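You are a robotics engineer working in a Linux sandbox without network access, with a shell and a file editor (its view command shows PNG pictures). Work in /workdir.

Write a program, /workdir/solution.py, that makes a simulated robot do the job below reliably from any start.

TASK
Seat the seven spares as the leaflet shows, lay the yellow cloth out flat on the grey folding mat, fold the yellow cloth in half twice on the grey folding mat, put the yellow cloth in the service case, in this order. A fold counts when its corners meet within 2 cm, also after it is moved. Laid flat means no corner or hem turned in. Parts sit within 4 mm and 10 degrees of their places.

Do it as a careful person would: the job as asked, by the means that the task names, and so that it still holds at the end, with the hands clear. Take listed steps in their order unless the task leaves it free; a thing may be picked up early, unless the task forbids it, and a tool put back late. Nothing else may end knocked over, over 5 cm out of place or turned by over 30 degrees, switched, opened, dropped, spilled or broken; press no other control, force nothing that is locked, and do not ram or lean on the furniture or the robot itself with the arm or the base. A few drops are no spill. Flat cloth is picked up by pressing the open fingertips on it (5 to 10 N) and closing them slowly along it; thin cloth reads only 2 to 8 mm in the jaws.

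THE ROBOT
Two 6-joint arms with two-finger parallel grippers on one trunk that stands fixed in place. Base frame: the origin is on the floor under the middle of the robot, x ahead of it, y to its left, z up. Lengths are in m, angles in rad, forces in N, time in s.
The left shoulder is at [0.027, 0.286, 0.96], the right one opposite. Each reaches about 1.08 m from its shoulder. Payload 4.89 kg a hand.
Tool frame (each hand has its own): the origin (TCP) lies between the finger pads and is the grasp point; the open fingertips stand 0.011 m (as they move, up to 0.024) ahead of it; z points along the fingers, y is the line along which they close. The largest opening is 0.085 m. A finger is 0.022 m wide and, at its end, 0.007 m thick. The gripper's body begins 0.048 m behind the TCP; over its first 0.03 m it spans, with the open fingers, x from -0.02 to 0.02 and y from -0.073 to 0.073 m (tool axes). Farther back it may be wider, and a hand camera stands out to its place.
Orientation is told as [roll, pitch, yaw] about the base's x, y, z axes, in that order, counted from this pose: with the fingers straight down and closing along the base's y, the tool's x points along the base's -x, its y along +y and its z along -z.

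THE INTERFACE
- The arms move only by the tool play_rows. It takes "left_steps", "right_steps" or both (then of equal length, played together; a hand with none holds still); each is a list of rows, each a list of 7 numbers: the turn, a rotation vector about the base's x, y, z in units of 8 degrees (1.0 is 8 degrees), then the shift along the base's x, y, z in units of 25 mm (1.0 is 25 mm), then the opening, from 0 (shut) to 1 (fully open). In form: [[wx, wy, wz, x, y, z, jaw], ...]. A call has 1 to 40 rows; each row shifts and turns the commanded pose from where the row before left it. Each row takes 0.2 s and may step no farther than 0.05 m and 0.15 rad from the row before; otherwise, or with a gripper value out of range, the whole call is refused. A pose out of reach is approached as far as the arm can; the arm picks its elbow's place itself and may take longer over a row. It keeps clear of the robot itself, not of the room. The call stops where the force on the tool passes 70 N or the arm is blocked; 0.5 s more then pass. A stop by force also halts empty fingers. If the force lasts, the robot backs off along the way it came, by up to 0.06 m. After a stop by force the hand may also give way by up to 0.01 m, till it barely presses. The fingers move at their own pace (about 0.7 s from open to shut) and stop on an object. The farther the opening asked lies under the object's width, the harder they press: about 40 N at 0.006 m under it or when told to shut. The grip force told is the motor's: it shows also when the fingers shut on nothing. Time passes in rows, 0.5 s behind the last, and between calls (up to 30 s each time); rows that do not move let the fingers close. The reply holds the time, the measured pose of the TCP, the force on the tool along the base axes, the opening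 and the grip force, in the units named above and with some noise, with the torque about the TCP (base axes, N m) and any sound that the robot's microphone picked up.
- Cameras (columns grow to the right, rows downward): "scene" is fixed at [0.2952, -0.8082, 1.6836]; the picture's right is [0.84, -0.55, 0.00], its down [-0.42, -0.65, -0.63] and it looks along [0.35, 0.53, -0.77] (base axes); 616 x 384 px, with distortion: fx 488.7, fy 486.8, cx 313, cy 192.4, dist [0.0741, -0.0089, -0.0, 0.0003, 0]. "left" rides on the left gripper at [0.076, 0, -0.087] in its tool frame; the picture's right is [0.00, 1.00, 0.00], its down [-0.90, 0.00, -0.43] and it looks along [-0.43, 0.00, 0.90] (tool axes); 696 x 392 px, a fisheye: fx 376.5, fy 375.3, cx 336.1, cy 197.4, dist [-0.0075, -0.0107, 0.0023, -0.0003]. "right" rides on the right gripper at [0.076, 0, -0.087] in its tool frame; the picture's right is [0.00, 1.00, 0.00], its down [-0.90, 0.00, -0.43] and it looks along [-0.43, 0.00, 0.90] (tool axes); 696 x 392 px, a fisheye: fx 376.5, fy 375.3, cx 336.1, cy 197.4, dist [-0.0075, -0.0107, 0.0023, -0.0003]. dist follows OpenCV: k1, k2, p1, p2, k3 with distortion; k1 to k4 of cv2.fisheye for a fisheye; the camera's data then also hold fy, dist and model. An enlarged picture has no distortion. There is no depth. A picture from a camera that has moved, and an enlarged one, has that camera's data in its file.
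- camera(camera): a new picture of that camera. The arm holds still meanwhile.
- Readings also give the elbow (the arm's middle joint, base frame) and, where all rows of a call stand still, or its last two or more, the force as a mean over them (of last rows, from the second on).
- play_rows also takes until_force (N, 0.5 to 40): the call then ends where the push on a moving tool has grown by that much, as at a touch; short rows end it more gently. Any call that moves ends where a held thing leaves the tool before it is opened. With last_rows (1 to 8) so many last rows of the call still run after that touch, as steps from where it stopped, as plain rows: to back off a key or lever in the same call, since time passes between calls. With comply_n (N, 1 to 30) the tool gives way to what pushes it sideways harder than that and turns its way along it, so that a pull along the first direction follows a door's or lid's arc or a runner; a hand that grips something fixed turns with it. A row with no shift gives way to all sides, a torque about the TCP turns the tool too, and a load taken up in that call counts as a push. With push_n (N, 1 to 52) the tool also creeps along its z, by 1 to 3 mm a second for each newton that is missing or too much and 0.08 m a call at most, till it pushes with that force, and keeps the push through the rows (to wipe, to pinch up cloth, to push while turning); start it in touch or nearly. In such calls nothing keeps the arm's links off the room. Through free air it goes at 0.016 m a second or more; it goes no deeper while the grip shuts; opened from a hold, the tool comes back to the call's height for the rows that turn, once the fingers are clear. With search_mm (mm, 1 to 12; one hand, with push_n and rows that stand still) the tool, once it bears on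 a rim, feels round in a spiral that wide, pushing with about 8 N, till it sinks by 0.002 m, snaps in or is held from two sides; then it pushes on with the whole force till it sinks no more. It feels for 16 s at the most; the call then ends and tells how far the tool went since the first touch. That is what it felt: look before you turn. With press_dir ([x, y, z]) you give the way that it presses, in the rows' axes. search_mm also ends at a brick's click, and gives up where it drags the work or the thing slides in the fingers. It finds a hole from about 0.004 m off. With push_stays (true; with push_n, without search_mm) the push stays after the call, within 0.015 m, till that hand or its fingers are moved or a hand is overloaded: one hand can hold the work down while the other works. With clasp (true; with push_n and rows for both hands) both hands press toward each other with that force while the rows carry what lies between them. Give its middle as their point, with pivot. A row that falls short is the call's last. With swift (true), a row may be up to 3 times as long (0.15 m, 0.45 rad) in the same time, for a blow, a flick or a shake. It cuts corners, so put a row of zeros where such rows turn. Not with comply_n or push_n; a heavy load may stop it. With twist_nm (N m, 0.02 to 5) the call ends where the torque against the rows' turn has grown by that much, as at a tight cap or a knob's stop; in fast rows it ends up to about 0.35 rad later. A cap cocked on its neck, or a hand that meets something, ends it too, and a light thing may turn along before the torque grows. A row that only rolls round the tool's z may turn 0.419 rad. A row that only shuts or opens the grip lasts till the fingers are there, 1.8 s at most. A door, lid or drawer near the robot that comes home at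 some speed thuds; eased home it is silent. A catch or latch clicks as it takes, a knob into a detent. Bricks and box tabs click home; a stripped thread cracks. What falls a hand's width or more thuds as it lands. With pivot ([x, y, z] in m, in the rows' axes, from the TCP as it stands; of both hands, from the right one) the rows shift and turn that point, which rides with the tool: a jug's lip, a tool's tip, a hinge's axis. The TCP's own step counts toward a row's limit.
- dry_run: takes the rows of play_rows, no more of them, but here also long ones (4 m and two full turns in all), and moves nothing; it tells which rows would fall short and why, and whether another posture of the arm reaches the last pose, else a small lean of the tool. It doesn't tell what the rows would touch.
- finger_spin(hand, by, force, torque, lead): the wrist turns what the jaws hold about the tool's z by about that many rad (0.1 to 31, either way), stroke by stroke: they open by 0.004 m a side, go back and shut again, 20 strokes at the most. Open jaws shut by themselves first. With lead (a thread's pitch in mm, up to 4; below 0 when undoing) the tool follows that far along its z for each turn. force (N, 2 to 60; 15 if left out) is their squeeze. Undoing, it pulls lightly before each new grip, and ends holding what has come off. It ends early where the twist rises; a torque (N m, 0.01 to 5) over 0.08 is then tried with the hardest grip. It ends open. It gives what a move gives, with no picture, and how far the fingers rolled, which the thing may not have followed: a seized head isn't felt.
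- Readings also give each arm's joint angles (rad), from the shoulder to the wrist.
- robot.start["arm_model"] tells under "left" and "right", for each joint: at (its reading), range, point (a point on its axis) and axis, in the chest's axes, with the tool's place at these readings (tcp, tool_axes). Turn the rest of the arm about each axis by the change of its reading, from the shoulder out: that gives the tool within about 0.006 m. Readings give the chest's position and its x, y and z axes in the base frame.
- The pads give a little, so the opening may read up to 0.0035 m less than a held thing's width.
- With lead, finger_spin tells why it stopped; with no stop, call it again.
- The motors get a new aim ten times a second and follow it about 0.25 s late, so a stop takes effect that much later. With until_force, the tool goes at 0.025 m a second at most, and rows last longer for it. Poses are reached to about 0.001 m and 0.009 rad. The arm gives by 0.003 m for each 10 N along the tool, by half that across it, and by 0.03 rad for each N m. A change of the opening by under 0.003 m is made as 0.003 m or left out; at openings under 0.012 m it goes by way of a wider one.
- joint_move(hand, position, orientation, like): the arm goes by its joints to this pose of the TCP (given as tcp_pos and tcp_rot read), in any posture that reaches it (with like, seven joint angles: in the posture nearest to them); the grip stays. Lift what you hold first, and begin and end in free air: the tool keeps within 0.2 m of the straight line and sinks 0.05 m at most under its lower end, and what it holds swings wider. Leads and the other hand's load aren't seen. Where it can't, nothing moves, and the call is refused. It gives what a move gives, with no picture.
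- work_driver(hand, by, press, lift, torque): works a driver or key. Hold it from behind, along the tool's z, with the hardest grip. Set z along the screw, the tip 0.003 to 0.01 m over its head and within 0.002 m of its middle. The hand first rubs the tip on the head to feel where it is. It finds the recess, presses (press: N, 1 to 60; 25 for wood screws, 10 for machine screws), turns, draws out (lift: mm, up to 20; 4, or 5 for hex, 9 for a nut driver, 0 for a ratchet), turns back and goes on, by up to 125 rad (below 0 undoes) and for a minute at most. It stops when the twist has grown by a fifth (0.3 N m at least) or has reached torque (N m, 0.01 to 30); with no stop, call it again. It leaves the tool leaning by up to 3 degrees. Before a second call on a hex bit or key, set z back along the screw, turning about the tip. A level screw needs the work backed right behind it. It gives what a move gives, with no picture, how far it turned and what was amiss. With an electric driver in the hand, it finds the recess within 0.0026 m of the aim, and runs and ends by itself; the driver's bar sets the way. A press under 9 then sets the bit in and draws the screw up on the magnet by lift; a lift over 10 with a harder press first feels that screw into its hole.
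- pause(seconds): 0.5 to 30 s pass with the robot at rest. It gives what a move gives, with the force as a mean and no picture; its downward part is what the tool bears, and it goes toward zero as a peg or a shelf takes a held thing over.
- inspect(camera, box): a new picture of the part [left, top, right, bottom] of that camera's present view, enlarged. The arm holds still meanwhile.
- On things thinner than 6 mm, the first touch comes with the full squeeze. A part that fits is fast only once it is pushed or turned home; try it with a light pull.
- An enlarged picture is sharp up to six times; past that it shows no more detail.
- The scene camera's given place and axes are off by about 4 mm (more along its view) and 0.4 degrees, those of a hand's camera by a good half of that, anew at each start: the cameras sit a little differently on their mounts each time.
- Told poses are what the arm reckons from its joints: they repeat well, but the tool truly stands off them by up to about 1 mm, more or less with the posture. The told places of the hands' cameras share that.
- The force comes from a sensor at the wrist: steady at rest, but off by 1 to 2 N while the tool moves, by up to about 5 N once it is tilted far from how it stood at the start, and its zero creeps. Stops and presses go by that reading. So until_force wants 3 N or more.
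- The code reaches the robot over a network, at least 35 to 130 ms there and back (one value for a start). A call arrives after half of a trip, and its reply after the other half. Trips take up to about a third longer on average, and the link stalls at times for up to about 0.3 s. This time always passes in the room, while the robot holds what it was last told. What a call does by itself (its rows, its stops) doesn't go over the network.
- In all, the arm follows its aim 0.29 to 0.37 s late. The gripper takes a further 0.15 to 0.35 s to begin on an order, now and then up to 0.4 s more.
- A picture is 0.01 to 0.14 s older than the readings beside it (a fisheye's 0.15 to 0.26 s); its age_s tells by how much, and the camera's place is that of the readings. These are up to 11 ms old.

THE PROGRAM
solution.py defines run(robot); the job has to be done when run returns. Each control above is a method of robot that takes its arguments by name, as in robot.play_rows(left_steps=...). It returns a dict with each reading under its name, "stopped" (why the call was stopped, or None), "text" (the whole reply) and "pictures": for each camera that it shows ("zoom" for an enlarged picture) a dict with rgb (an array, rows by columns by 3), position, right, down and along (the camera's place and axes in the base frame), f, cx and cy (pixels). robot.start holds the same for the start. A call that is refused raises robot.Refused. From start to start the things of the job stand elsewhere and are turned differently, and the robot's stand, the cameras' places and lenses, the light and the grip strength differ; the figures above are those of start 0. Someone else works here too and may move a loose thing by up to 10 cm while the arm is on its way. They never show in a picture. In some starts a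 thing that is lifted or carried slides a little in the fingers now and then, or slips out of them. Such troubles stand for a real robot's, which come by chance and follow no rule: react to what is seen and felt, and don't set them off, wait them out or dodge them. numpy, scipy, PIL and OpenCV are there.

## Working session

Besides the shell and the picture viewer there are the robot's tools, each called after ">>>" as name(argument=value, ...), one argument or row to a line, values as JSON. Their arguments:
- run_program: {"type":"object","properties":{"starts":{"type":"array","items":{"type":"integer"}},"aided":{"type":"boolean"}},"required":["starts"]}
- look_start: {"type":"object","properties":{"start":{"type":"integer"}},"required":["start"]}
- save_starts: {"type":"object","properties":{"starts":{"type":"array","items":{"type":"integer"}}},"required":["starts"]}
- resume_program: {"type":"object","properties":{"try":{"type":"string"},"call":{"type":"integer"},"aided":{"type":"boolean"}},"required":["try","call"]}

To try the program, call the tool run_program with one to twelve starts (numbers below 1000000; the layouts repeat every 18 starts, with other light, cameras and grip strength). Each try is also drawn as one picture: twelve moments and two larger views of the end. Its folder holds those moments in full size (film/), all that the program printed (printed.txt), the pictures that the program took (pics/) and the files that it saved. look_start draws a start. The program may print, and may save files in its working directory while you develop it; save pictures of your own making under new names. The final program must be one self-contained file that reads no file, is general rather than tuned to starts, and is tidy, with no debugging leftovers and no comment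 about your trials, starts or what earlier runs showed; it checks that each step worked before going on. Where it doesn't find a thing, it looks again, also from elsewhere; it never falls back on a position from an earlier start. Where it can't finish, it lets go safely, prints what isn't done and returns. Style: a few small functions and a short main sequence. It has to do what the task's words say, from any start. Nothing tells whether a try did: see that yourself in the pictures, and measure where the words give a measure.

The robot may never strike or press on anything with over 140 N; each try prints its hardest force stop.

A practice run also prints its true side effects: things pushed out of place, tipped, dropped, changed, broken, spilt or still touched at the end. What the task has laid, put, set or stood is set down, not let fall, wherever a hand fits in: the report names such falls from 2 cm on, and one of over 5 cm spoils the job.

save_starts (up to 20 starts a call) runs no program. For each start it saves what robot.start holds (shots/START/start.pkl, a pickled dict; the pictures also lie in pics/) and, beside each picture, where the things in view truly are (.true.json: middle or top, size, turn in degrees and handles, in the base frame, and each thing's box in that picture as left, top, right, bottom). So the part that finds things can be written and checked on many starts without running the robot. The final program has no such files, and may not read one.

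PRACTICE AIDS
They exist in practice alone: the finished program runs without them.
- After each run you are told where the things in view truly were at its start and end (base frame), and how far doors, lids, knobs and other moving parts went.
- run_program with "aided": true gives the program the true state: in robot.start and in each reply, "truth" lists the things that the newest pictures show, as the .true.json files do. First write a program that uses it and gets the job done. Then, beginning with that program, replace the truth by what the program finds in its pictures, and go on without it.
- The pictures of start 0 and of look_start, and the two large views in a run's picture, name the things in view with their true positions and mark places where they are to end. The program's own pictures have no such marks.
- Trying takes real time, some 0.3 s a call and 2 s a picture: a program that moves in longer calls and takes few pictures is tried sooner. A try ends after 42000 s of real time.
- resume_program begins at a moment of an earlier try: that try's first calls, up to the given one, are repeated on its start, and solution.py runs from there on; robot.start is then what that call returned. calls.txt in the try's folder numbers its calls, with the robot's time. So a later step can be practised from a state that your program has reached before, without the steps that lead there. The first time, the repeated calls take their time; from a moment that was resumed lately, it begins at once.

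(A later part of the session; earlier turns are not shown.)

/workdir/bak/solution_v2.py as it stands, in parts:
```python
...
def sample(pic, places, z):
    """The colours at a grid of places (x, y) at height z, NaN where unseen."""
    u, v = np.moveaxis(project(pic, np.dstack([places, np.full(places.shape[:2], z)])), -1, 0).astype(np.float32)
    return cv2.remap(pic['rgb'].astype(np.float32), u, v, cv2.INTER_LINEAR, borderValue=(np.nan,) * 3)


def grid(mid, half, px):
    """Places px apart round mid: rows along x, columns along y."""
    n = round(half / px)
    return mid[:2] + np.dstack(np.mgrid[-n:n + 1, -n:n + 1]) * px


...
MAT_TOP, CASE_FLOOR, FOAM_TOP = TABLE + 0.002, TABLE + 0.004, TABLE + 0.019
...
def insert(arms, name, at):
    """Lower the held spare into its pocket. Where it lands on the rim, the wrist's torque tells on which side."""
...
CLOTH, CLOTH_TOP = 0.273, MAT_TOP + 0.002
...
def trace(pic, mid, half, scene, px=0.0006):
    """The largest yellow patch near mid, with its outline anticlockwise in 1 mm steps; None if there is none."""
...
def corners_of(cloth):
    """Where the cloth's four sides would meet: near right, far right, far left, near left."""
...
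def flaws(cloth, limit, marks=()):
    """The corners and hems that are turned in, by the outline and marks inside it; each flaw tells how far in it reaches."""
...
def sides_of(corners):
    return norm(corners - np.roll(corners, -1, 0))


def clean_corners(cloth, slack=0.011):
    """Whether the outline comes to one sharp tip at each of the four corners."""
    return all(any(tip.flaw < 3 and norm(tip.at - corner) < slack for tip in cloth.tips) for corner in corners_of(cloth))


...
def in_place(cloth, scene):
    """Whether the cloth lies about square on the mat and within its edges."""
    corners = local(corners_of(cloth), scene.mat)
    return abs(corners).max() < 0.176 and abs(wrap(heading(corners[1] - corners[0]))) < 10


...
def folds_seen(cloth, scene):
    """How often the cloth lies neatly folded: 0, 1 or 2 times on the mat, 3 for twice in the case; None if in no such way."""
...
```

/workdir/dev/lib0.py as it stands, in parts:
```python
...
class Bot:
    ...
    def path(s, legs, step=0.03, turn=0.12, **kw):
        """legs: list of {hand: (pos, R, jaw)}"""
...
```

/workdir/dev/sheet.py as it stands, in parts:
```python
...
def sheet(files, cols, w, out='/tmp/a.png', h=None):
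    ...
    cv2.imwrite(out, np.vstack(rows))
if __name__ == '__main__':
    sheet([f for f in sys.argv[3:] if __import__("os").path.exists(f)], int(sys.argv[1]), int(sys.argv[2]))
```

>>> run_program(
  starts=[189,233,180,181,182,183,184,185,206,211,212,214],
)

```text
start 189: the program ran to its end; ended at 991 s after 546 calls; force stops 0; side effects: none; picture: runs/153_start189/film.png
truly, at the start (base frame, m): oil bottle middle [0.596, -0.418, 0.782], turned -74.0 degrees; grease pot middle [0.727, -0.577, 0.762], turned 83.0 degrees; filter cartridge middle [0.535, -0.46, 0.764], turned -36.0 degrees; spare relay middle [0.771, -0.384, 0.762], turned -3.0 degrees; shock absorber middle [0.689, -0.383, 0.77], turned -36.0 degrees; suction cup middle [0.827, -0.437, 0.761], turned 128.0 degrees; suction cup middle [0.541, -0.405, 0.761], turned -92.0 degrees; yellow cloth middle [0.605, 0.3, 0.759], its own corners [[0.656, 0.361, 0.741], [0.65, 0.301, 0.741], [0.52, 0.244, 0.741], [0.649, 0.259, 0.741]], 24% lying open; grey folding mat top [0.688, 0.043, 0.742], turned -90.0 degrees; case top [0.611, -0.25, 0.744], turned -90.0 degrees; service case middle [0.67, -0.25, 0.752], turned -90.0 degrees
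truly, at the end (base frame, m): oil bottle middle [0.792, -0.187, 0.786], turned 162.0 degrees; grease pot middle [0.788, -0.249, 0.766], turned 33.0 degrees; filter cartridge middle [0.793, -0.312, 0.768], turned -76.0 degrees; spare relay middle [0.735, -0.226, 0.766], turned 180.0 degrees; shock absorber middle [0.734, -0.275, 0.774], turned -36.0 degrees; suction cup middle [0.736, -0.181, 0.765], turned 65.0 degrees; suction cup middle [0.737, -0.319, 0.765], turned -171.0 degrees; yellow cloth middle [0.619, -0.261, 0.749], its own corners [[0.681, -0.32, 0.746], [0.668, -0.314, 0.752], [0.674, -0.317, 0.745], [0.671, -0.321, 0.746]], 26% lying open; grey folding mat top [0.688, 0.043, 0.742], turned -90.0 degrees; case top [0.611, -0.25, 0.744], turned -90.0 degrees
Done: the spares are seated and the folded cloth is in the case.

start 233: the program ran to its end; ended at 2267 s after 1201 calls; force stops 0; side effects: none; picture: runs/153_start233/film.png
truly, at the start (base frame, m): oil bottle middle [0.477, -0.294, 0.782], turned -4.0 degrees; grease pot middle [0.381, -0.353, 0.762], turned -58.0 degrees; filter cartridge middle [0.485, -0.496, 0.764], turned 82.0 degrees; spare relay middle [0.562, -0.474, 0.762], turned 3.0 degrees; shock absorber middle [0.65, -0.379, 0.77], turned -166.0 degrees; suction cup middle [0.568, -0.39, 0.761], turned 111.0 degrees; suction cup middle [0.623, -0.282, 0.761], turned -71.0 degrees; yellow cloth middle [0.442, 0.478, 0.756], its own corners [[0.406, 0.552, 0.741], [0.406, 0.464, 0.743], [0.455, 0.348, 0.741], [0.505, 0.466, 0.747]], 23% lying open; grey folding mat top [0.488, 0.143, 0.742], turned -90.0 degrees; case top [0.411, -0.15, 0.744], turned -90.0 degrees; leaflet middle [0.81, -0.159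, 0.873], turned -91.0 degrees; service case middle [0.47, -0.15, 0.752], turned -90.0 degrees
truly, at the end (base frame, m): oil bottle middle [0.592, -0.087, 0.786], turned -65.0 degrees; grease pot middle [0.589, -0.149, 0.766], turned -108.0 degrees; filter cartridge middle [0.592, -0.212, 0.769], turned 82.0 degrees; spare relay middle [0.535, -0.127, 0.766], turned 90.0 degrees; shock absorber middle [0.533, -0.174, 0.774], turned -166.0 degrees; suction cup middle [0.536, -0.081, 0.765], turned 55.0 degrees; suction cup middle [0.536, -0.219, 0.765], turned -92.0 degrees; yellow cloth middle [0.509, 0.147, 0.745], its own corners [[0.641, 0.019, 0.757], [0.372, 0.015, 0.743], [0.375, 0.284, 0.749], [0.636, 0.264, 0.745]], 95% lying open; grey folding mat top [0.488, 0.143, 0.742], turned -90.0 degrees; case top [0.411, -0.15, 0.744], turned -90.0 degrees
Not done: the cloth (the cloth could not be laid flat).

start 180: the program ran to its end; ended at 1160 s after 619 calls; force stops 0; side effects: none; picture: runs/153_start180/film.png
truly, at the start (base frame, m): oil bottle middle [0.934, -0.503, 0.782], turned -118.0 degrees; grease pot middle [0.675, -0.454, 0.762], turned -106.0 degrees; filter cartridge middle [0.686, -0.575, 0.764], turned 101.0 degrees; spare relay middle [0.744, -0.593, 0.762], turned -172.0 degrees; shock absorber middle [0.751, -0.52, 0.77], turned -180.0 degrees; suction cup middle [0.637, -0.559, 0.761], turned 163.0 degrees; suction cup middle [0.776, -0.453, 0.761], turned 144.0 degrees; yellow cloth middle [0.683, 0.315, 0.757], its own corners [[0.713, 0.378, 0.741], [0.668, 0.319, 0.741], [0.639, 0.185, 0.741], [0.685, 0.328, 0.776]], 21% lying open; grey folding mat top [0.688, -0.007, 0.742], turned -90.0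 degrees; case top [0.611, -0.3, 0.744], turned -90.0 degrees; service case middle [0.67, -0.3, 0.752], turned -90.0 degrees
truly, at the end (base frame, m): oil bottle middle [0.791, -0.236, 0.786], turned 104.0 degrees; grease pot middle [0.789, -0.298, 0.766], turned -155.0 degrees; filter cartridge middle [0.792, -0.361, 0.768], turned 102.0 degrees; spare relay middle [0.734, -0.275, 0.766], turned -90.0 degrees; shock absorber middle [0.733, -0.323, 0.774], turned 180.0 degrees; suction cup middle [0.735, -0.367, 0.765], turned 83.0 degrees; suction cup middle [0.736, -0.231, 0.765], turned 84.0 degrees; yellow cloth middle [0.612, -0.302, 0.749], its own corners [[0.667, -0.369, 0.746], [0.676, -0.368, 0.753], [0.673, -0.367, 0.754], [0.667, -0.368, 0.745]], 26% lying open; grey folding mat top [0.688, -0.007, 0.742], turned -90.0 degrees; case top [0.611, -0.299, 0.744], turned -90.0 degrees
Done: the spares are seated and the folded cloth is in the case.

start 181: the program ran to its end; ended at 1187 s after 662 calls; force stops 0; side effects: none; picture: runs/153_start181/film.png
truly, at the start (base frame, m): oil bottle middle [0.94, -0.318, 0.782], turned -106.0 degrees; grease pot middle [0.653, -0.298, 0.762], turned 153.0 degrees; filter cartridge middle [0.619, -0.382, 0.764], turned -80.0 degrees; spare relay middle [0.674, -0.489, 0.762], turned -115.0 degrees; shock absorber middle [0.721, -0.434, 0.77], turned 25.0 degrees; suction cup middle [0.855, -0.425, 0.761], turned -136.0 degrees; suction cup middle [0.769, -0.311, 0.761], turned -42.0 degrees; yellow cloth middle [0.759, 0.424, 0.756], its own corners [[0.757, 0.506, 0.741], [0.727, 0.438, 0.742], [0.779, 0.29, 0.743], [0.815, 0.422, 0.741]], 22% lying open; grey folding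 mat top [0.788, 0.143, 0.742], turned -90.0 degrees; case top [0.711, -0.15, 0.744], turned -90.0 degrees; service case middle [0.77, -0.15, 0.752], turned -90.0 degrees
truly, at the end (base frame, m): oil bottle middle [0.898, -0.072, 0.786], turned -166.0 degrees; grease pot middle [0.894, -0.136, 0.766], turned 172.0 degrees; filter cartridge middle [0.896, -0.197, 0.768], turned -81.0 degrees; spare relay middle [0.839, -0.112, 0.766], turned 179.0 degrees; shock absorber middle [0.838, -0.158, 0.774], turned 23.0 degrees; suction cup middle [0.839, -0.202, 0.765], turned 137.0 degrees; suction cup middle [0.841, -0.064, 0.765], turned -134.0 degrees; yellow cloth middle [0.715, -0.136, 0.749], its own corners [[0.765, -0.2, 0.747], [0.77, -0.206, 0.751], [0.776, -0.202, 0.75], [0.771, -0.202, 0.749]], 26% lying open; grey folding mat top [0.788, 0.143, 0.742], turned -90.0 degrees; case top [0.715, -0.134, 0.744], turned -91.0 degrees
Done: the spares are seated and the folded cloth is in the case.

start 182: the program ran to its end; ended at 781 s after 429 calls; force stops 0; side effects: none; picture: runs/153_start182/film.png
truly, at the start (base frame, m): oil bottle middle [0.721, -0.407, 0.782], turned 119.0 degrees; grease pot middle [0.813, -0.306, 0.762], turned 61.0 degrees; filter cartridge middle [0.666, -0.455, 0.764], turned -89.0 degrees; spare relay middle [0.461, -0.425, 0.762], turned 104.0 degrees; shock absorber middle [0.487, -0.337, 0.77], turned 34.0 degrees; suction cup middle [0.615, -0.368, 0.761], turned 58.0 degrees; suction cup middle [0.552, -0.362, 0.761], turned -19.0 degrees; yellow cloth middle [0.602, 0.428, 0.756], its own corners [[0.614, 0.514, 0.741], [0.58, 0.437, 0.741], [0.576, 0.295, 0.743], [0.517, 0.453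, 0.744]], 29% lying open; grey folding mat top [0.638, 0.143, 0.742], turned -90.0 degrees; case top [0.561, -0.15, 0.744], turned -90.0 degrees; service case middle [0.62, -0.15, 0.752], turned -90.0 degrees; leaflet middle [0.997, -0.173, 0.873], turned -91.0 degrees
truly, at the end (base frame, m): oil bottle middle [0.742, -0.088, 0.786], turned 59.0 degrees; grease pot middle [0.738, -0.149, 0.766], turned 11.0 degrees; filter cartridge middle [0.741, -0.212, 0.769], turned -89.0 degrees; spare relay middle [0.684, -0.127, 0.766], turned -180.0 degrees; shock absorber middle [0.685, -0.175, 0.774], turned 34.0 degrees; suction cup middle [0.686, -0.22, 0.765], turned -22.0 degrees; suction cup middle [0.685, -0.082, 0.765], turned -80.0 degrees; yellow cloth middle [0.56, -0.155, 0.75], its own corners [[0.615, -0.22, 0.745], [0.615, -0.229, 0.754], [0.618, -0.228, 0.745], [0.613, -0.22, 0.748]], 26% lying open; grey folding mat top [0.638, 0.143, 0.742], turned -90.0 degrees; case top [0.561, -0.15, 0.744], turned -90.0 degrees
Done: the spares are seated and the folded cloth is in the case.

start 183: the program ran to its end; ended at 1258 s after 648 calls; force stops 0; side effects: none; picture: runs/153_start183/film.png
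truly, at the start (base frame, m): oil bottle middle [0.897, -0.367, 0.782], turned -72.0 degrees; grease pot middle [0.801, -0.446, 0.762], turned -34.0 degrees; filter cartridge middle [0.823, -0.366, 0.764], turned 146.0 degrees; spare relay middle [0.675, -0.389, 0.762], turned -39.0 degrees; shock absorber middle [0.879, -0.519, 0.77], turned 53.0 degrees; suction cup middle [0.674, -0.519, 0.761], turned -158.0 degrees; suction cup middle [0.975, -0.364, 0.761], turned 104.0 degrees; yellow cloth middle [0.827, 0.386, 0.758], its own corners [[0.811, 0.461, 0.741], [0.803, 0.382, 0.743], [0.812, 0.254, 0.743], [0.818, 0.41, 0.8]], 20% lying open; grey folding mat top [0.788, 0.093, 0.742], turned -90.0 degrees; case top [0.711, -0.2, 0.744], turned -90.0 degrees; service case middle [0.77, -0.2, 0.752], turned -90.0 degrees
truly, at the end (base frame, m): oil bottle middle [0.891, -0.136, 0.786], turned -134.0 degrees; grease pot middle [0.888, -0.198, 0.766], turned -84.0 degrees; filter cartridge middle [0.892, -0.261, 0.769], turned 147.0 degrees; spare relay middle [0.834, -0.176, 0.766], turned -89.0 degrees; shock absorber middle [0.833, -0.223, 0.774], turned 53.0 degrees; suction cup middle [0.836, -0.268, 0.765], turned 122.0 degrees; suction cup middle [0.834, -0.129, 0.765], turned 45.0 degrees; yellow cloth middle [0.712, -0.201, 0.75], its own corners [[0.773, -0.26, 0.745], [0.774, -0.261, 0.746], [0.775, -0.273, 0.745], [0.768, -0.271, 0.752]], 27% lying open; grey folding mat top [0.788, 0.093, 0.742], turned -90.0 degrees; case top [0.711, -0.199, 0.744], turned -90.0 degrees
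Done: the spares are seated and the folded cloth is in the case.

start 184: the program ran to its end; ended at 754 s after 403 calls; force stops 0; side effects: none; picture: runs/153_start184/film.png
truly, at the start (base frame, m): oil bottle middle [0.587, -0.482, 0.782], turned -54.0 degrees; grease pot middle [0.892, -0.469, 0.762], turned 78.0 degrees; filter cartridge middle [0.785, -0.481, 0.764], turned -173.0 degrees; spare relay middle [0.793, -0.647, 0.762], turned -53.0 degrees; shock absorber middle [0.735, -0.557, 0.77], turned -1.0 degrees; suction cup middle [0.668, -0.472, 0.761], turned 156.0 degrees; suction cup middle [0.657, -0.666, 0.761], turned 96.0 degrees; yellow cloth middle [0.782, 0.294, 0.756], its own corners [[0.777, 0.376, 0.741], [0.751, 0.291, 0.742], [0.762, 0.162, 0.743], [0.717, 0.314, 0.746]], 24% lying open; grey folding mat top [0.738, -0.007, 0.742], turned -90.0 degrees; case top [0.661, -0.3, 0.744], turned -90.0 degrees; service case middle [0.72, -0.3, 0.752], turned -90.0 degrees
truly, at the end (base frame, m): oil bottle middle [0.842, -0.237, 0.786], turned -114.0 degrees; grease pot middle [0.838, -0.298, 0.766], turned 28.0 degrees; filter cartridge middle [0.842, -0.361, 0.769], turned -172.0 degrees; spare relay middle [0.785, -0.277, 0.766], turned -180.0 degrees; shock absorber middle [0.783, -0.324, 0.774], turned -1.0 degrees; suction cup middle [0.786, -0.23, 0.765], turned 95.0 degrees; suction cup middle [0.787, -0.369, 0.765], turned 15.0 degrees; yellow cloth middle [0.664, -0.296, 0.749], its own corners [[0.724, -0.356, 0.746], [0.722, -0.369, 0.745], [0.72, -0.37, 0.747], [0.724, -0.356, 0.745]], 26% lying open; grey folding mat top [0.738, -0.007, 0.742], turned -90.0 degrees; case top [0.661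, -0.299, 0.744], turned -90.0 degrees
Done: the spares are seated and the folded cloth is in the case.

start 185: the program ran to its end; ended at 1191 s after 608 calls; force stops 0; side effects: none; picture: runs/153_start185/film.png
truly, at the start (base frame, m): oil bottle middle [0.745, -0.353, 0.782], turned -79.0 degrees; grease pot middle [0.556, -0.467, 0.762], turned -44.0 degrees; filter cartridge middle [0.623, -0.359, 0.764], turned -164.0 degrees; spare relay middle [0.72, -0.419, 0.762], turned -159.0 degrees; shock absorber middle [0.656, -0.448, 0.77], turned -2.0 degrees; suction cup middle [0.812, -0.382, 0.761], turned -62.0 degrees; suction cup middle [0.687, -0.347, 0.761], turned 118.0 degrees; yellow cloth middle [0.692, 0.316, 0.759], its own corners [[0.726, 0.387, 0.741], [0.675, 0.313, 0.742], [0.617, 0.207, 0.743], [0.639, 0.377, 0.745]], 27% lying open; grey folding mat top [0.688, 0.093, 0.742], turned -90.0 degrees; case top [0.611, -0.2, 0.744], turned -90.0 degrees; service case middle [0.67, -0.2, 0.752], turned -90.0 degrees; leaflet middle [0.985, -0.148, 0.873], turned -90.0 degrees
truly, at the end (base frame, m): oil bottle middle [0.791, -0.135, 0.786], turned -166.0 degrees; grease pot middle [0.789, -0.197, 0.766], turned -94.0 degrees; filter cartridge middle [0.792, -0.26, 0.768], turned -164.0 degrees; spare relay middle [0.735, -0.174, 0.766], turned 90.0 degrees; shock absorber middle [0.734, -0.222, 0.774], turned -2.0 degrees; suction cup middle [0.736, -0.129, 0.765], turned -57.0 degrees; suction cup middle [0.737, -0.267, 0.765], turned 37.0 degrees; yellow cloth middle [0.614, -0.196, 0.75], its own corners [[0.672, -0.264, 0.745], [0.672, -0.259, 0.745], [0.667, -0.264, 0.752], [0.672, -0.264, 0.75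]], 25% lying open; grey folding mat top [0.688, 0.093, 0.742], turned -90.0 degrees; case top [0.611, -0.199, 0.744], turned -90.0 degrees
Done: the spares are seated and the folded cloth is in the case.

start 206: the program ran to its end; ended at 2410 s after 1168 calls; force stops 0; side effects: none; picture: runs/153_start206/film.png
truly, at the start (base frame, m): oil bottle middle [0.915, -0.437, 0.782], turned -35.0 degrees; grease pot middle [0.866, -0.615, 0.762], turned 156.0 degrees; filter cartridge middle [0.664, -0.47, 0.764], turned -76.0 degrees; spare relay middle [0.787, -0.508, 0.762], turned 1.0 degrees; shock absorber middle [0.716, -0.5, 0.77], turned 161.0 degrees; suction cup middle [0.672, -0.546, 0.761], turned 86.0 degrees; suction cup middle [0.764, -0.58, 0.761], turned 141.0 degrees; yellow cloth middle [0.816, 0.244, 0.756], its own corners [[0.833, 0.31, 0.741], [0.793, 0.242, 0.742], [0.776, 0.12, 0.749], [0.844, 0.247, 0.774]], 20% lying open; grey folding mat top [0.788, -0.007, 0.742], turned -90.0 degrees; case top [0.711, -0.3, 0.744], turned -90.0 degrees
truly, at the end (base frame, m): oil bottle middle [0.892, -0.237, 0.786], turned -95.0 degrees; grease pot middle [0.888, -0.298, 0.766], turned 107.0 degrees; filter cartridge middle [0.892, -0.362, 0.768], turned -106.0 degrees; spare relay middle [0.834, -0.276, 0.766], turned 90.0 degrees; shock absorber middle [0.833, -0.323, 0.774], turned 161.0 degrees; suction cup middle [0.836, -0.369, 0.765], turned 5.0 degrees; suction cup middle [0.836, -0.232, 0.765], turned 82.0 degrees; yellow cloth middle [0.713, -0.304, 0.75], its own corners [[0.77, -0.368, 0.746], [0.761, -0.355, 0.745], [0.768, -0.372, 0.751], [0.774, -0.367, 0.745]], 26% lying open; grey folding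 mat top [0.788, -0.007, 0.742], turned -90.0 degrees; case top [0.711, -0.3, 0.744], turned -90.0 degrees
Done: the spares are seated and the folded cloth is in the case.

start 211: the program ran to its end; ended at 2712 s after 1231 calls; force stops 0; side effects: none; picture: runs/153_start211/film.png
truly, at the start (base frame, m): oil bottle middle [0.629, -0.302, 0.782], turned 110.0 degrees; grease pot middle [0.757, -0.445, 0.762], turned -88.0 degrees; filter cartridge middle [0.938, -0.156, 0.764], turned -130.0 degrees; spare relay middle [0.847, -0.306, 0.762], turned -53.0 degrees; shock absorber middle [0.693, -0.402, 0.77], turned -120.0 degrees; suction cup middle [0.921, -0.241, 0.761], turned -131.0 degrees; suction cup middle [0.77, -0.298, 0.761], turned 11.0 degrees; yellow cloth middle [0.667, 0.476, 0.757], its own corners [[0.698, 0.539, 0.741], [0.663, 0.471, 0.741], [0.618, 0.352, 0.748], [0.591, 0.523, 0.741]], 27% lying open; grey folding mat top [0.738, 0.193, 0.742], turned -90.0 degrees; case top [0.661, -0.1, 0.744], turned -90.0 degrees
truly, at the end (base frame, m): oil bottle middle [0.853, -0.029, 0.786], turned 51.0 degrees; grease pot middle [0.852, -0.092, 0.766], turned -136.0 degrees; filter cartridge middle [0.86, -0.154, 0.77], turned -128.0 degrees; spare relay middle [0.797, -0.07, 0.766], turned 2.0 degrees; shock absorber middle [0.798, -0.119, 0.774], turned -118.0 degrees; suction cup middle [0.802, -0.163, 0.765], turned 151.0 degrees; suction cup middle [0.798, -0.025, 0.765], turned -54.0 degrees; yellow cloth middle [0.726, 0.194, 0.744], its own corners [[0.856, 0.058, 0.754], [0.863, 0.328, 0.745], [0.591, 0.332, 0.743], [0.596, 0.062, 0.751]], 100% lying open; grey folding mat top [0.738, 0.193,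 0.742], turned -90.0 degrees; case top [0.675, -0.098, 0.744], turned -88.0 degrees
Not done: the cloth (the cloth could not be laid flat).

start 212: the program ran to its end; ended at 791 s after 425 calls; force stops 0; side effects: none; picture: runs/153_start212/film.png
truly, at the start (base frame, m): oil bottle middle [0.74, -0.381, 0.782], turned -55.0 degrees; grease pot middle [0.772, -0.297, 0.762], turned 154.0 degrees; filter cartridge middle [0.901, -0.245, 0.764], turned 14.0 degrees; spare relay middle [0.696, -0.284, 0.762], turned 16.0 degrees; shock absorber middle [0.582, -0.279, 0.77], turned -59.0 degrees; suction cup middle [0.528, -0.294, 0.761], turned 20.0 degrees; suction cup middle [0.531, -0.45, 0.761], turned 20.0 degrees; yellow cloth middle [0.675, 0.438, 0.757], its own corners [[0.701, 0.497, 0.741], [0.661, 0.436, 0.742], [0.589, 0.335, 0.743], [0.711, 0.442, 0.769]], 20% lying open; grey folding mat top [0.688, 0.193, 0.742], turned -90.0 degrees; case top [0.611, -0.1, 0.744], turned -90.0 degrees; service case middle [0.67, -0.1, 0.752], turned -90.0 degrees
truly, at the end (base frame, m): oil bottle middle [0.791, -0.038, 0.786], turned -115.0 degrees; grease pot middle [0.788, -0.1, 0.766], turned 84.0 degrees; filter cartridge middle [0.792, -0.162, 0.768], turned 14.0 degrees; spare relay middle [0.733, -0.078, 0.766], turned -90.0 degrees; shock absorber middle [0.733, -0.124, 0.774], turned -59.0 degrees; suction cup middle [0.735, -0.17, 0.765], turned -60.0 degrees; suction cup middle [0.735, -0.031, 0.765], turned -40.0 degrees; yellow cloth middle [0.607, -0.095, 0.75], its own corners [[0.671, -0.153, 0.745], [0.669, -0.155, 0.746], [0.668, -0.167, 0.745], [0.661, -0.166, 0.754]], 26% lying open; grey folding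 mat top [0.688, 0.193, 0.742], turned -90.0 degrees; case top [0.611, -0.1, 0.744], turned -90.0 degrees
Done: the spares are seated and the folded cloth is in the case.

start 214: the program ran to its end; ended at 2838 s after 1366 calls; force stops 0; side effects: none; picture: runs/153_start214/film.png
truly, at the start (base frame, m): oil bottle middle [0.754, -0.432, 0.782], turned -143.0 degrees; grease pot middle [0.824, -0.38, 0.762], turned 177.0 degrees; filter cartridge middle [0.637, -0.333, 0.764], turned -78.0 degrees; spare relay middle [0.693, -0.33, 0.762], turned -74.0 degrees; shock absorber middle [0.846, -0.465, 0.77], turned -45.0 degrees; suction cup middle [0.656, -0.427, 0.761], turned 129.0 degrees; suction cup middle [0.949, -0.363, 0.761], turned 12.0 degrees; yellow cloth middle [0.826, 0.31, 0.759], its own corners [[0.852, 0.401, 0.741], [0.829, 0.318, 0.741], [0.781, 0.179, 0.743], [0.742, 0.338, 0.741]], 28% lying open; grey folding mat top [0.788, 0.093, 0.742], turned -90.0 degrees; case top [0.711, -0.2, 0.744], turned -90.0 degrees; service case middle [0.77, -0.2, 0.752], turned -90.0 degrees
truly, at the end (base frame, m): oil bottle middle [0.895, -0.136, 0.786], turned 158.0 degrees; grease pot middle [0.891, -0.199, 0.766], turned 127.0 degrees; filter cartridge middle [0.894, -0.261, 0.769], turned -78.0 degrees; spare relay middle [0.837, -0.177, 0.766], turned 90.0 degrees; shock absorber middle [0.835, -0.223, 0.774], turned -45.0 degrees; suction cup middle [0.838, -0.267, 0.765], turned 54.0 degrees; suction cup middle [0.839, -0.129, 0.765], turned -58.0 degrees; yellow cloth middle [0.781, 0.094, 0.744], its own corners [[0.638, 0.225, 0.749], [0.901, 0.231, 0.762], [0.926, -0.03, 0.753], [0.672, -0.028, 0.75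]], 98% lying open; grey folding mat top [0.788, 0.093, 0.742], turned -90.0 degrees; case top [0.713, -0.199, 0.744], turned -90.0 degrees
Not done: the cloth (the cloth could not be laid flat).
```

```bash
cd /workdir; cat dev/hist.py; python3 dev/hist.py runs/153_start211 0.738 0.193 0 60 10 200 | cut -c1-200
```

```text
"""top views of the cloth in a final-build run: hist.py RUNDIR matx maty [first last cols w]"""
import sys, glob, json, cv2, numpy as np
sys.path.insert(0,'dev'); from sheet import sheet
exec(open('bak/solution_v1.py').read())
r=sys.argv[1]; mat=np.array([float(sys.argv[2]),float(sys.argv[3]),0])
a,b,cols,w=(list(map(int,sys.argv[4:]))+[0,99999,10,190][len(sys.argv[4:]):])
ims=[]
for n in sorted(int(f.split('/')[-1].split('_')[0]) for f in glob.glob(r+'/pics/*_zoom.json')):
    if not a<=n<=b: continue
    p={k:np.array(v) if isinstance(v,list) else v for k,v in json.load(open(r+'/pics/%03d_zoom.json'%n)).items()}
    if abs(p['position'][2]-1.2275)>0.012 or p['position'][1]<mat[1]-0.34: continue
    p['rgb']=cv2.imread(r+'/pics/%03d_zoom.png'%n)[...,::-1]
    im=np.nan_to_num(sample(p,grid(mat-[0.03,0,0],0.22,0.001),CLOTH_TOP)).astype(np.uint8)[::-1,::-1,::-1].copy()
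    cv2.putText(im,str(n),(5,35),0,1.3,(255,255,255),3); ims.append(im)
print(len(ims)); sheet(ims,cols,w)
0Traceback (most recent call last):
  File "/workdir/dev/hist.py", line 15, in <module>
    print(len(ims)); sheet(ims,cols,w)
                     ~~~~~^^^^^^^^^^^^
  File "/workdir/dev/sheet.py", line 19, in sheet
    cv2.imwrite(out, np.vstack(rows))
                     ~~~~~~~~~^^^^^^
    return _nx.concatenate(arrs, 0, dtype=dtype, casting=casting)
           ~~~~~~~~~~~~~~~^^^^^^^^^^^^^^^^^^^^^^^^^^^^^^^^^^^^^^^
ValueError: need at least one array to concatenate
```

View /tmp/a.png

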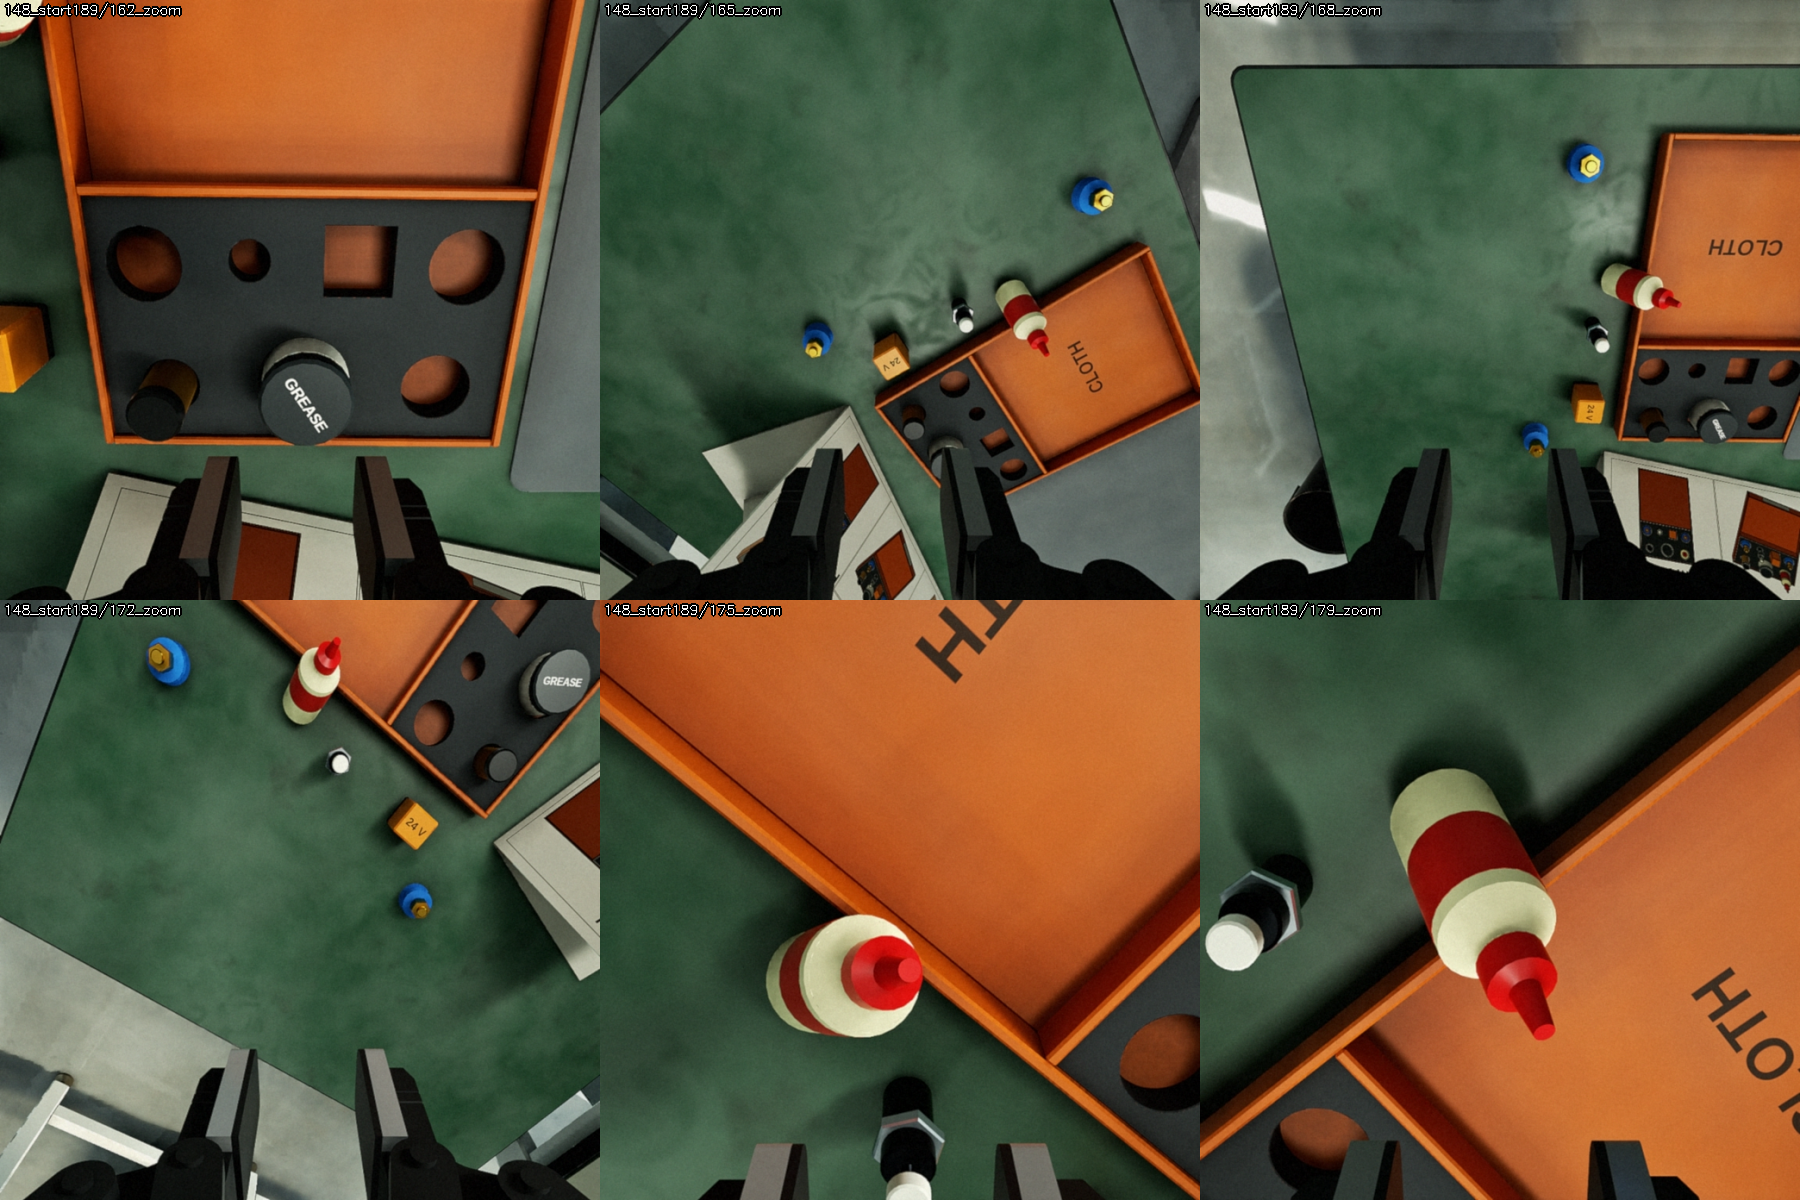

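```bash
cd /workdir; cat > dev/hist.py <<'E'
"""top views of the cloth in a final-build run: hist.py RUNDIR [first last cols w]"""
import sys, glob, json, cv2, numpy as np
sys.path.insert(0,'dev'); from sheet import sheet
from multiprocessing import Pool
exec(open('bak/solution_v2.py').read())
M={0:(0.688,-0.007),15:(0.688,-0.007),1:(0.788,0.143),2:(0.638,0.143),3:(0.788,0.093),16:(0.788,0.093),4:(0.738,-0.007),6:(0.738,-0.007),5:(0.688,0.093),7:(0.738,0.043),12:(0.738,0.043),8:(0.788,-0.007),9:(0.688,0.043),10:(0.688,0.043),11:(0.688,0.043),13:(0.738,0.193),14:(0.688,0.193),17:(0.488,0.143)}
r=sys.argv[1]; mat=np.array([*M[int(r.split('start')[1])%18],0])
scene=SimpleNamespace(mat=mat,brink=mat[0]-0.218,case=mat+[-0.018,-0.293,0],leaflet=mat+[0.3,-0.3,0],filled=7,loose=[])
def load(n):
    p={k:np.array(v) if isinstance(v,list) else v for k,v in json.load(open(r+'/pics/%03d_zoom.json'%n)).items()}
    p['rgb']=cv2.imread(r+'/pics/%03d_zoom.png'%n)[...,::-1]; return p
def job(n):
    pos=json.load(open(r+'/pics/%03d_zoom.json'%n))['position']
    if abs(pos[2]-1.2275)>0.016 or pos[1]<mat[1]-0.34: return None
    p=load(n)
    im=np.nan_to_num(sample(p,grid(mat-[0.03,0,0],0.22,0.001),CLOTH_TOP)).astype(np.uint8)[::-1,::-1,::-1].copy()
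    g=np.nan_to_num(sample(p,grid(mat,0.17,0.005),MAT_TOP)).reshape(-1,3); g=g[(g[:,2]>0.75*g[:,0])&(g[:,2]>20)]
    if len(g)>50: g=np.median(g,0); p['rgb']=p['rgb']*np.float32(g[1]/g*[0.93,1,0.985])
    c=trace(p,np.array(pos[:2])+[0.155,0],0.28,scene); t=''
    if c:
        t='%.2f'%c.area
        if c.area>0.86: t+=' '+'w'*int(abs(sides_of(corners_of(c)) - CLOTH - 0.003).max() >= 0.011)+'p'*(not in_place(c,scene))+'c'*(not clean_corners(c))+'f'*bool(flaws(c,0.018))
        else: t+=' %s'%folds_seen(c,scene) if folds_seen(c,scene) else ''
    cv2.putText(im,'%d %s'%(n,t),(5,35),0,1.3,(255,255,255),3); return im
if __name__=='__main__':
    a,b,cols,w=(list(map(int,sys.argv[2:]))+[0,99999,10,195][len(sys.argv[2:]):])
    with Pool(8) as pool: ims=[i for i in pool.map(job,[n for n in sorted(int(f.split('/')[-1].split('_')[0]) for f in glob.glob(r+'/pics/*_zoom.json')) if a<=n<=b]) if i is not None]
    print(len(ims)); sheet(ims,cols,w)
E
python3 dev/hist.py runs/153_start211
```

```text
84
```

View /tmp/a.png

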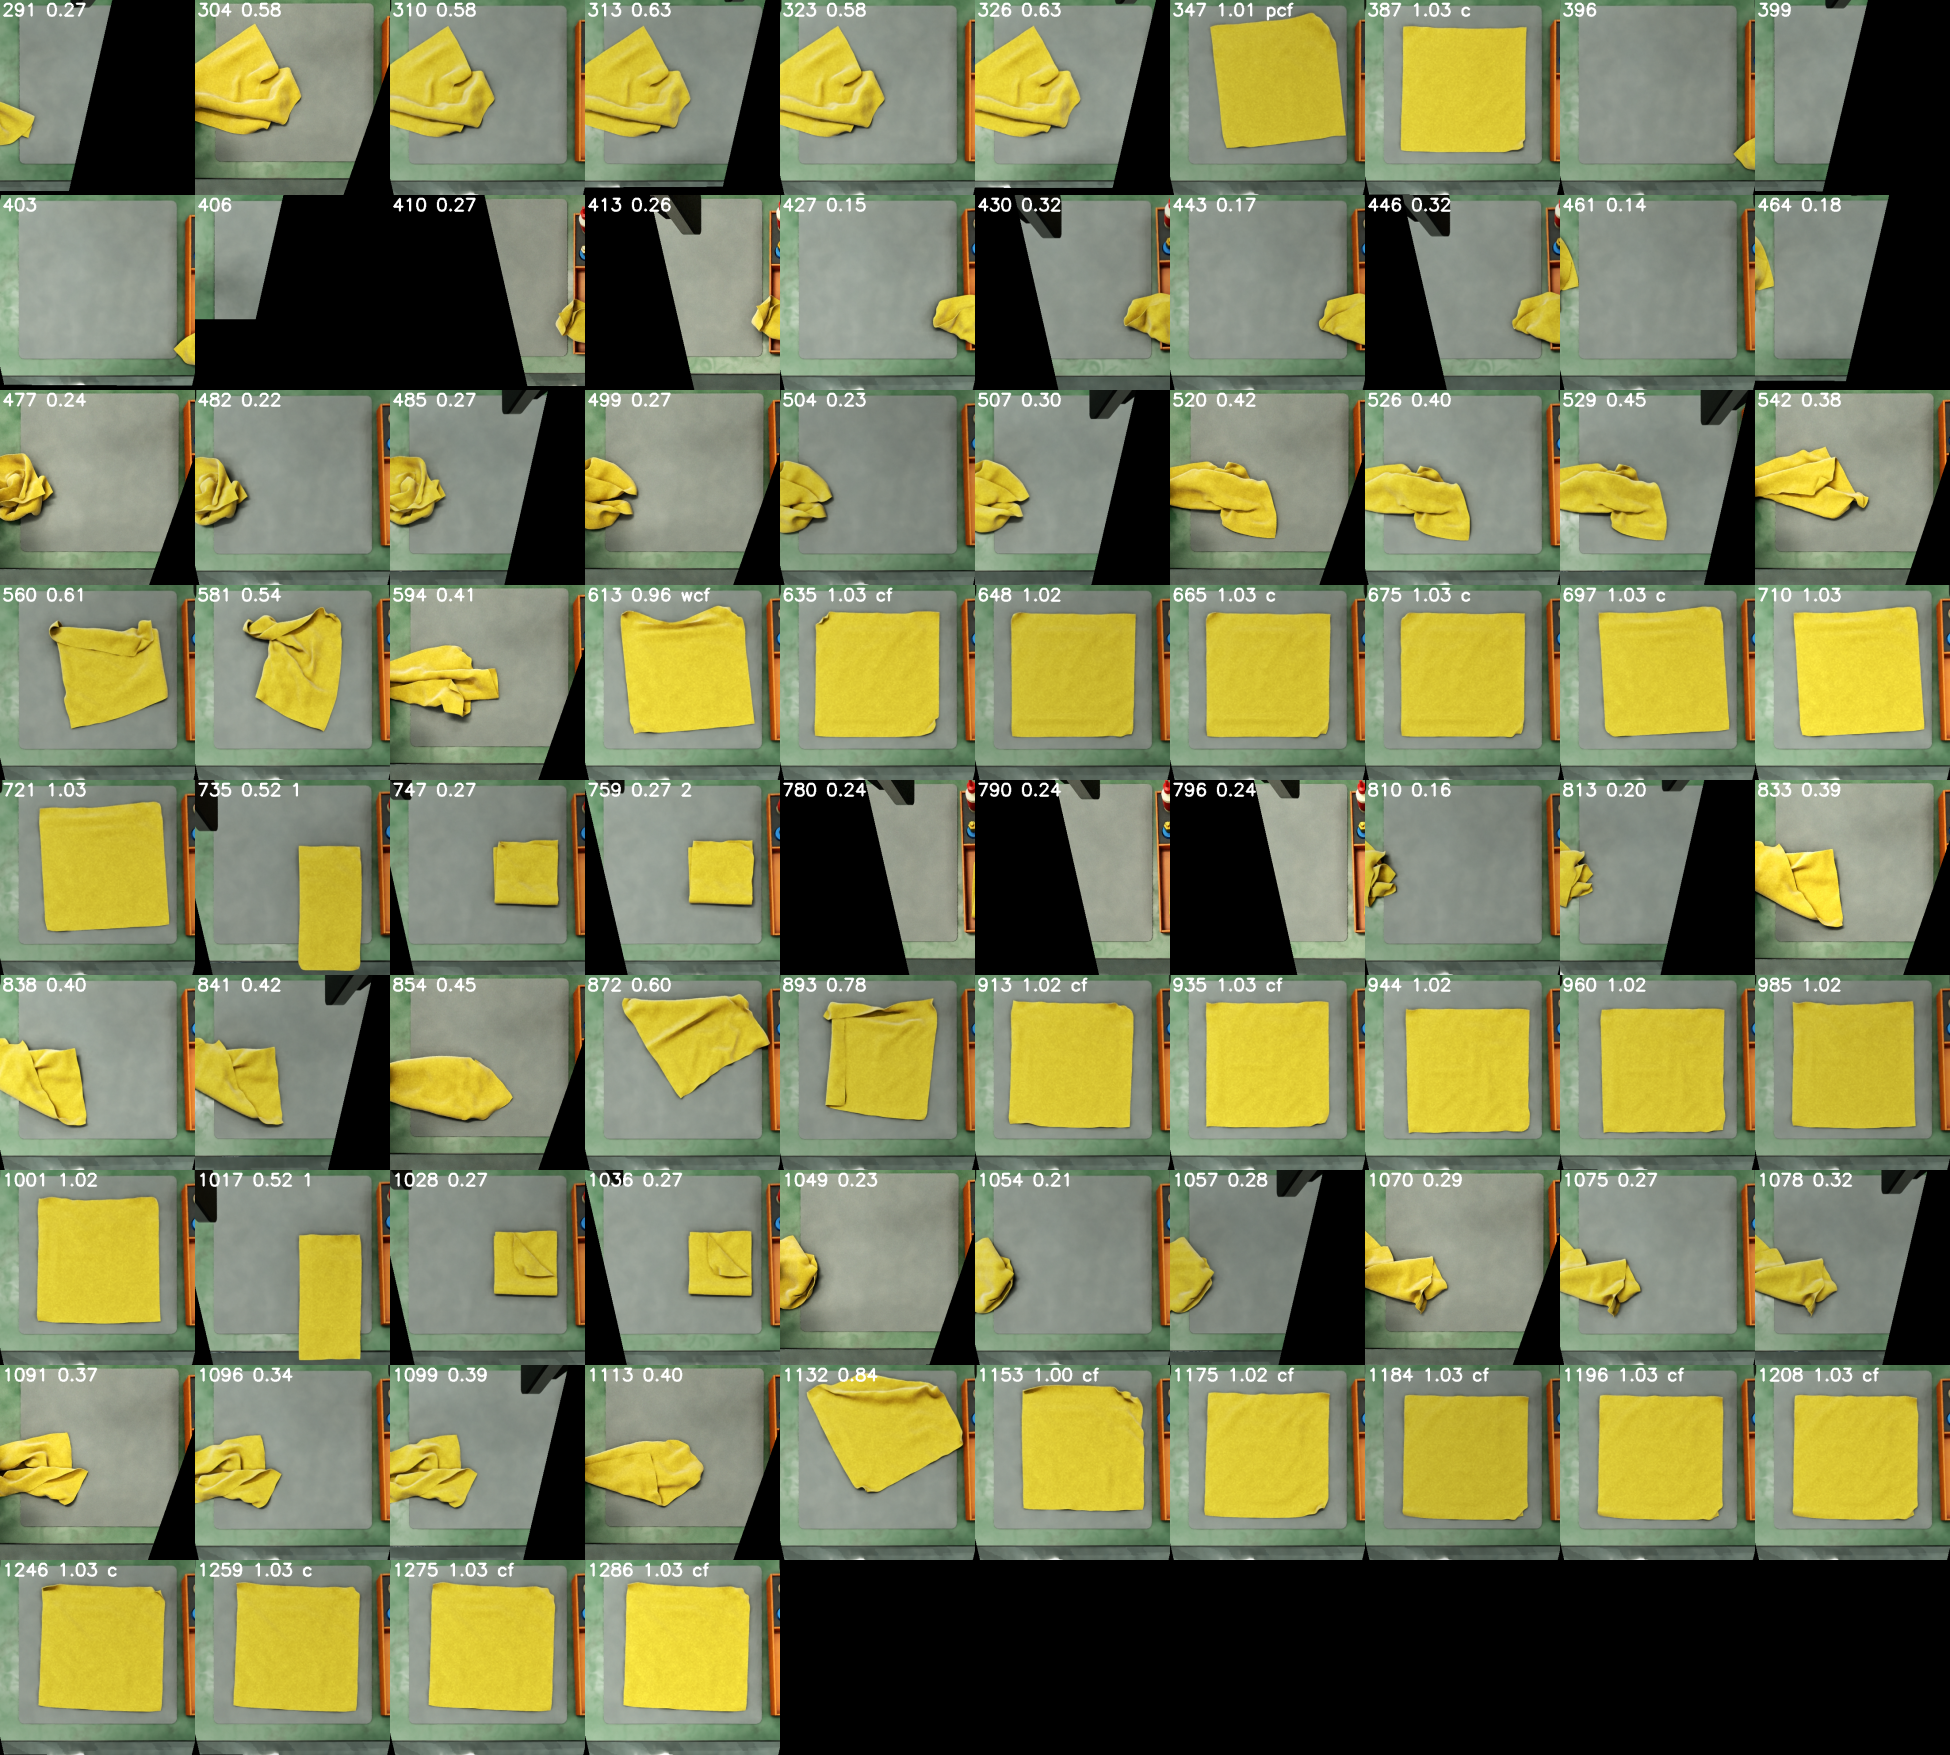

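```bash
cd /workdir; python3 dev/hist.py runs/153_start214 0 9999 12 160; cp /tmp/a.png /tmp/b.png; python3 dev/hist.py runs/153_start233 0 9999 12 160
```

```text
93
68
```

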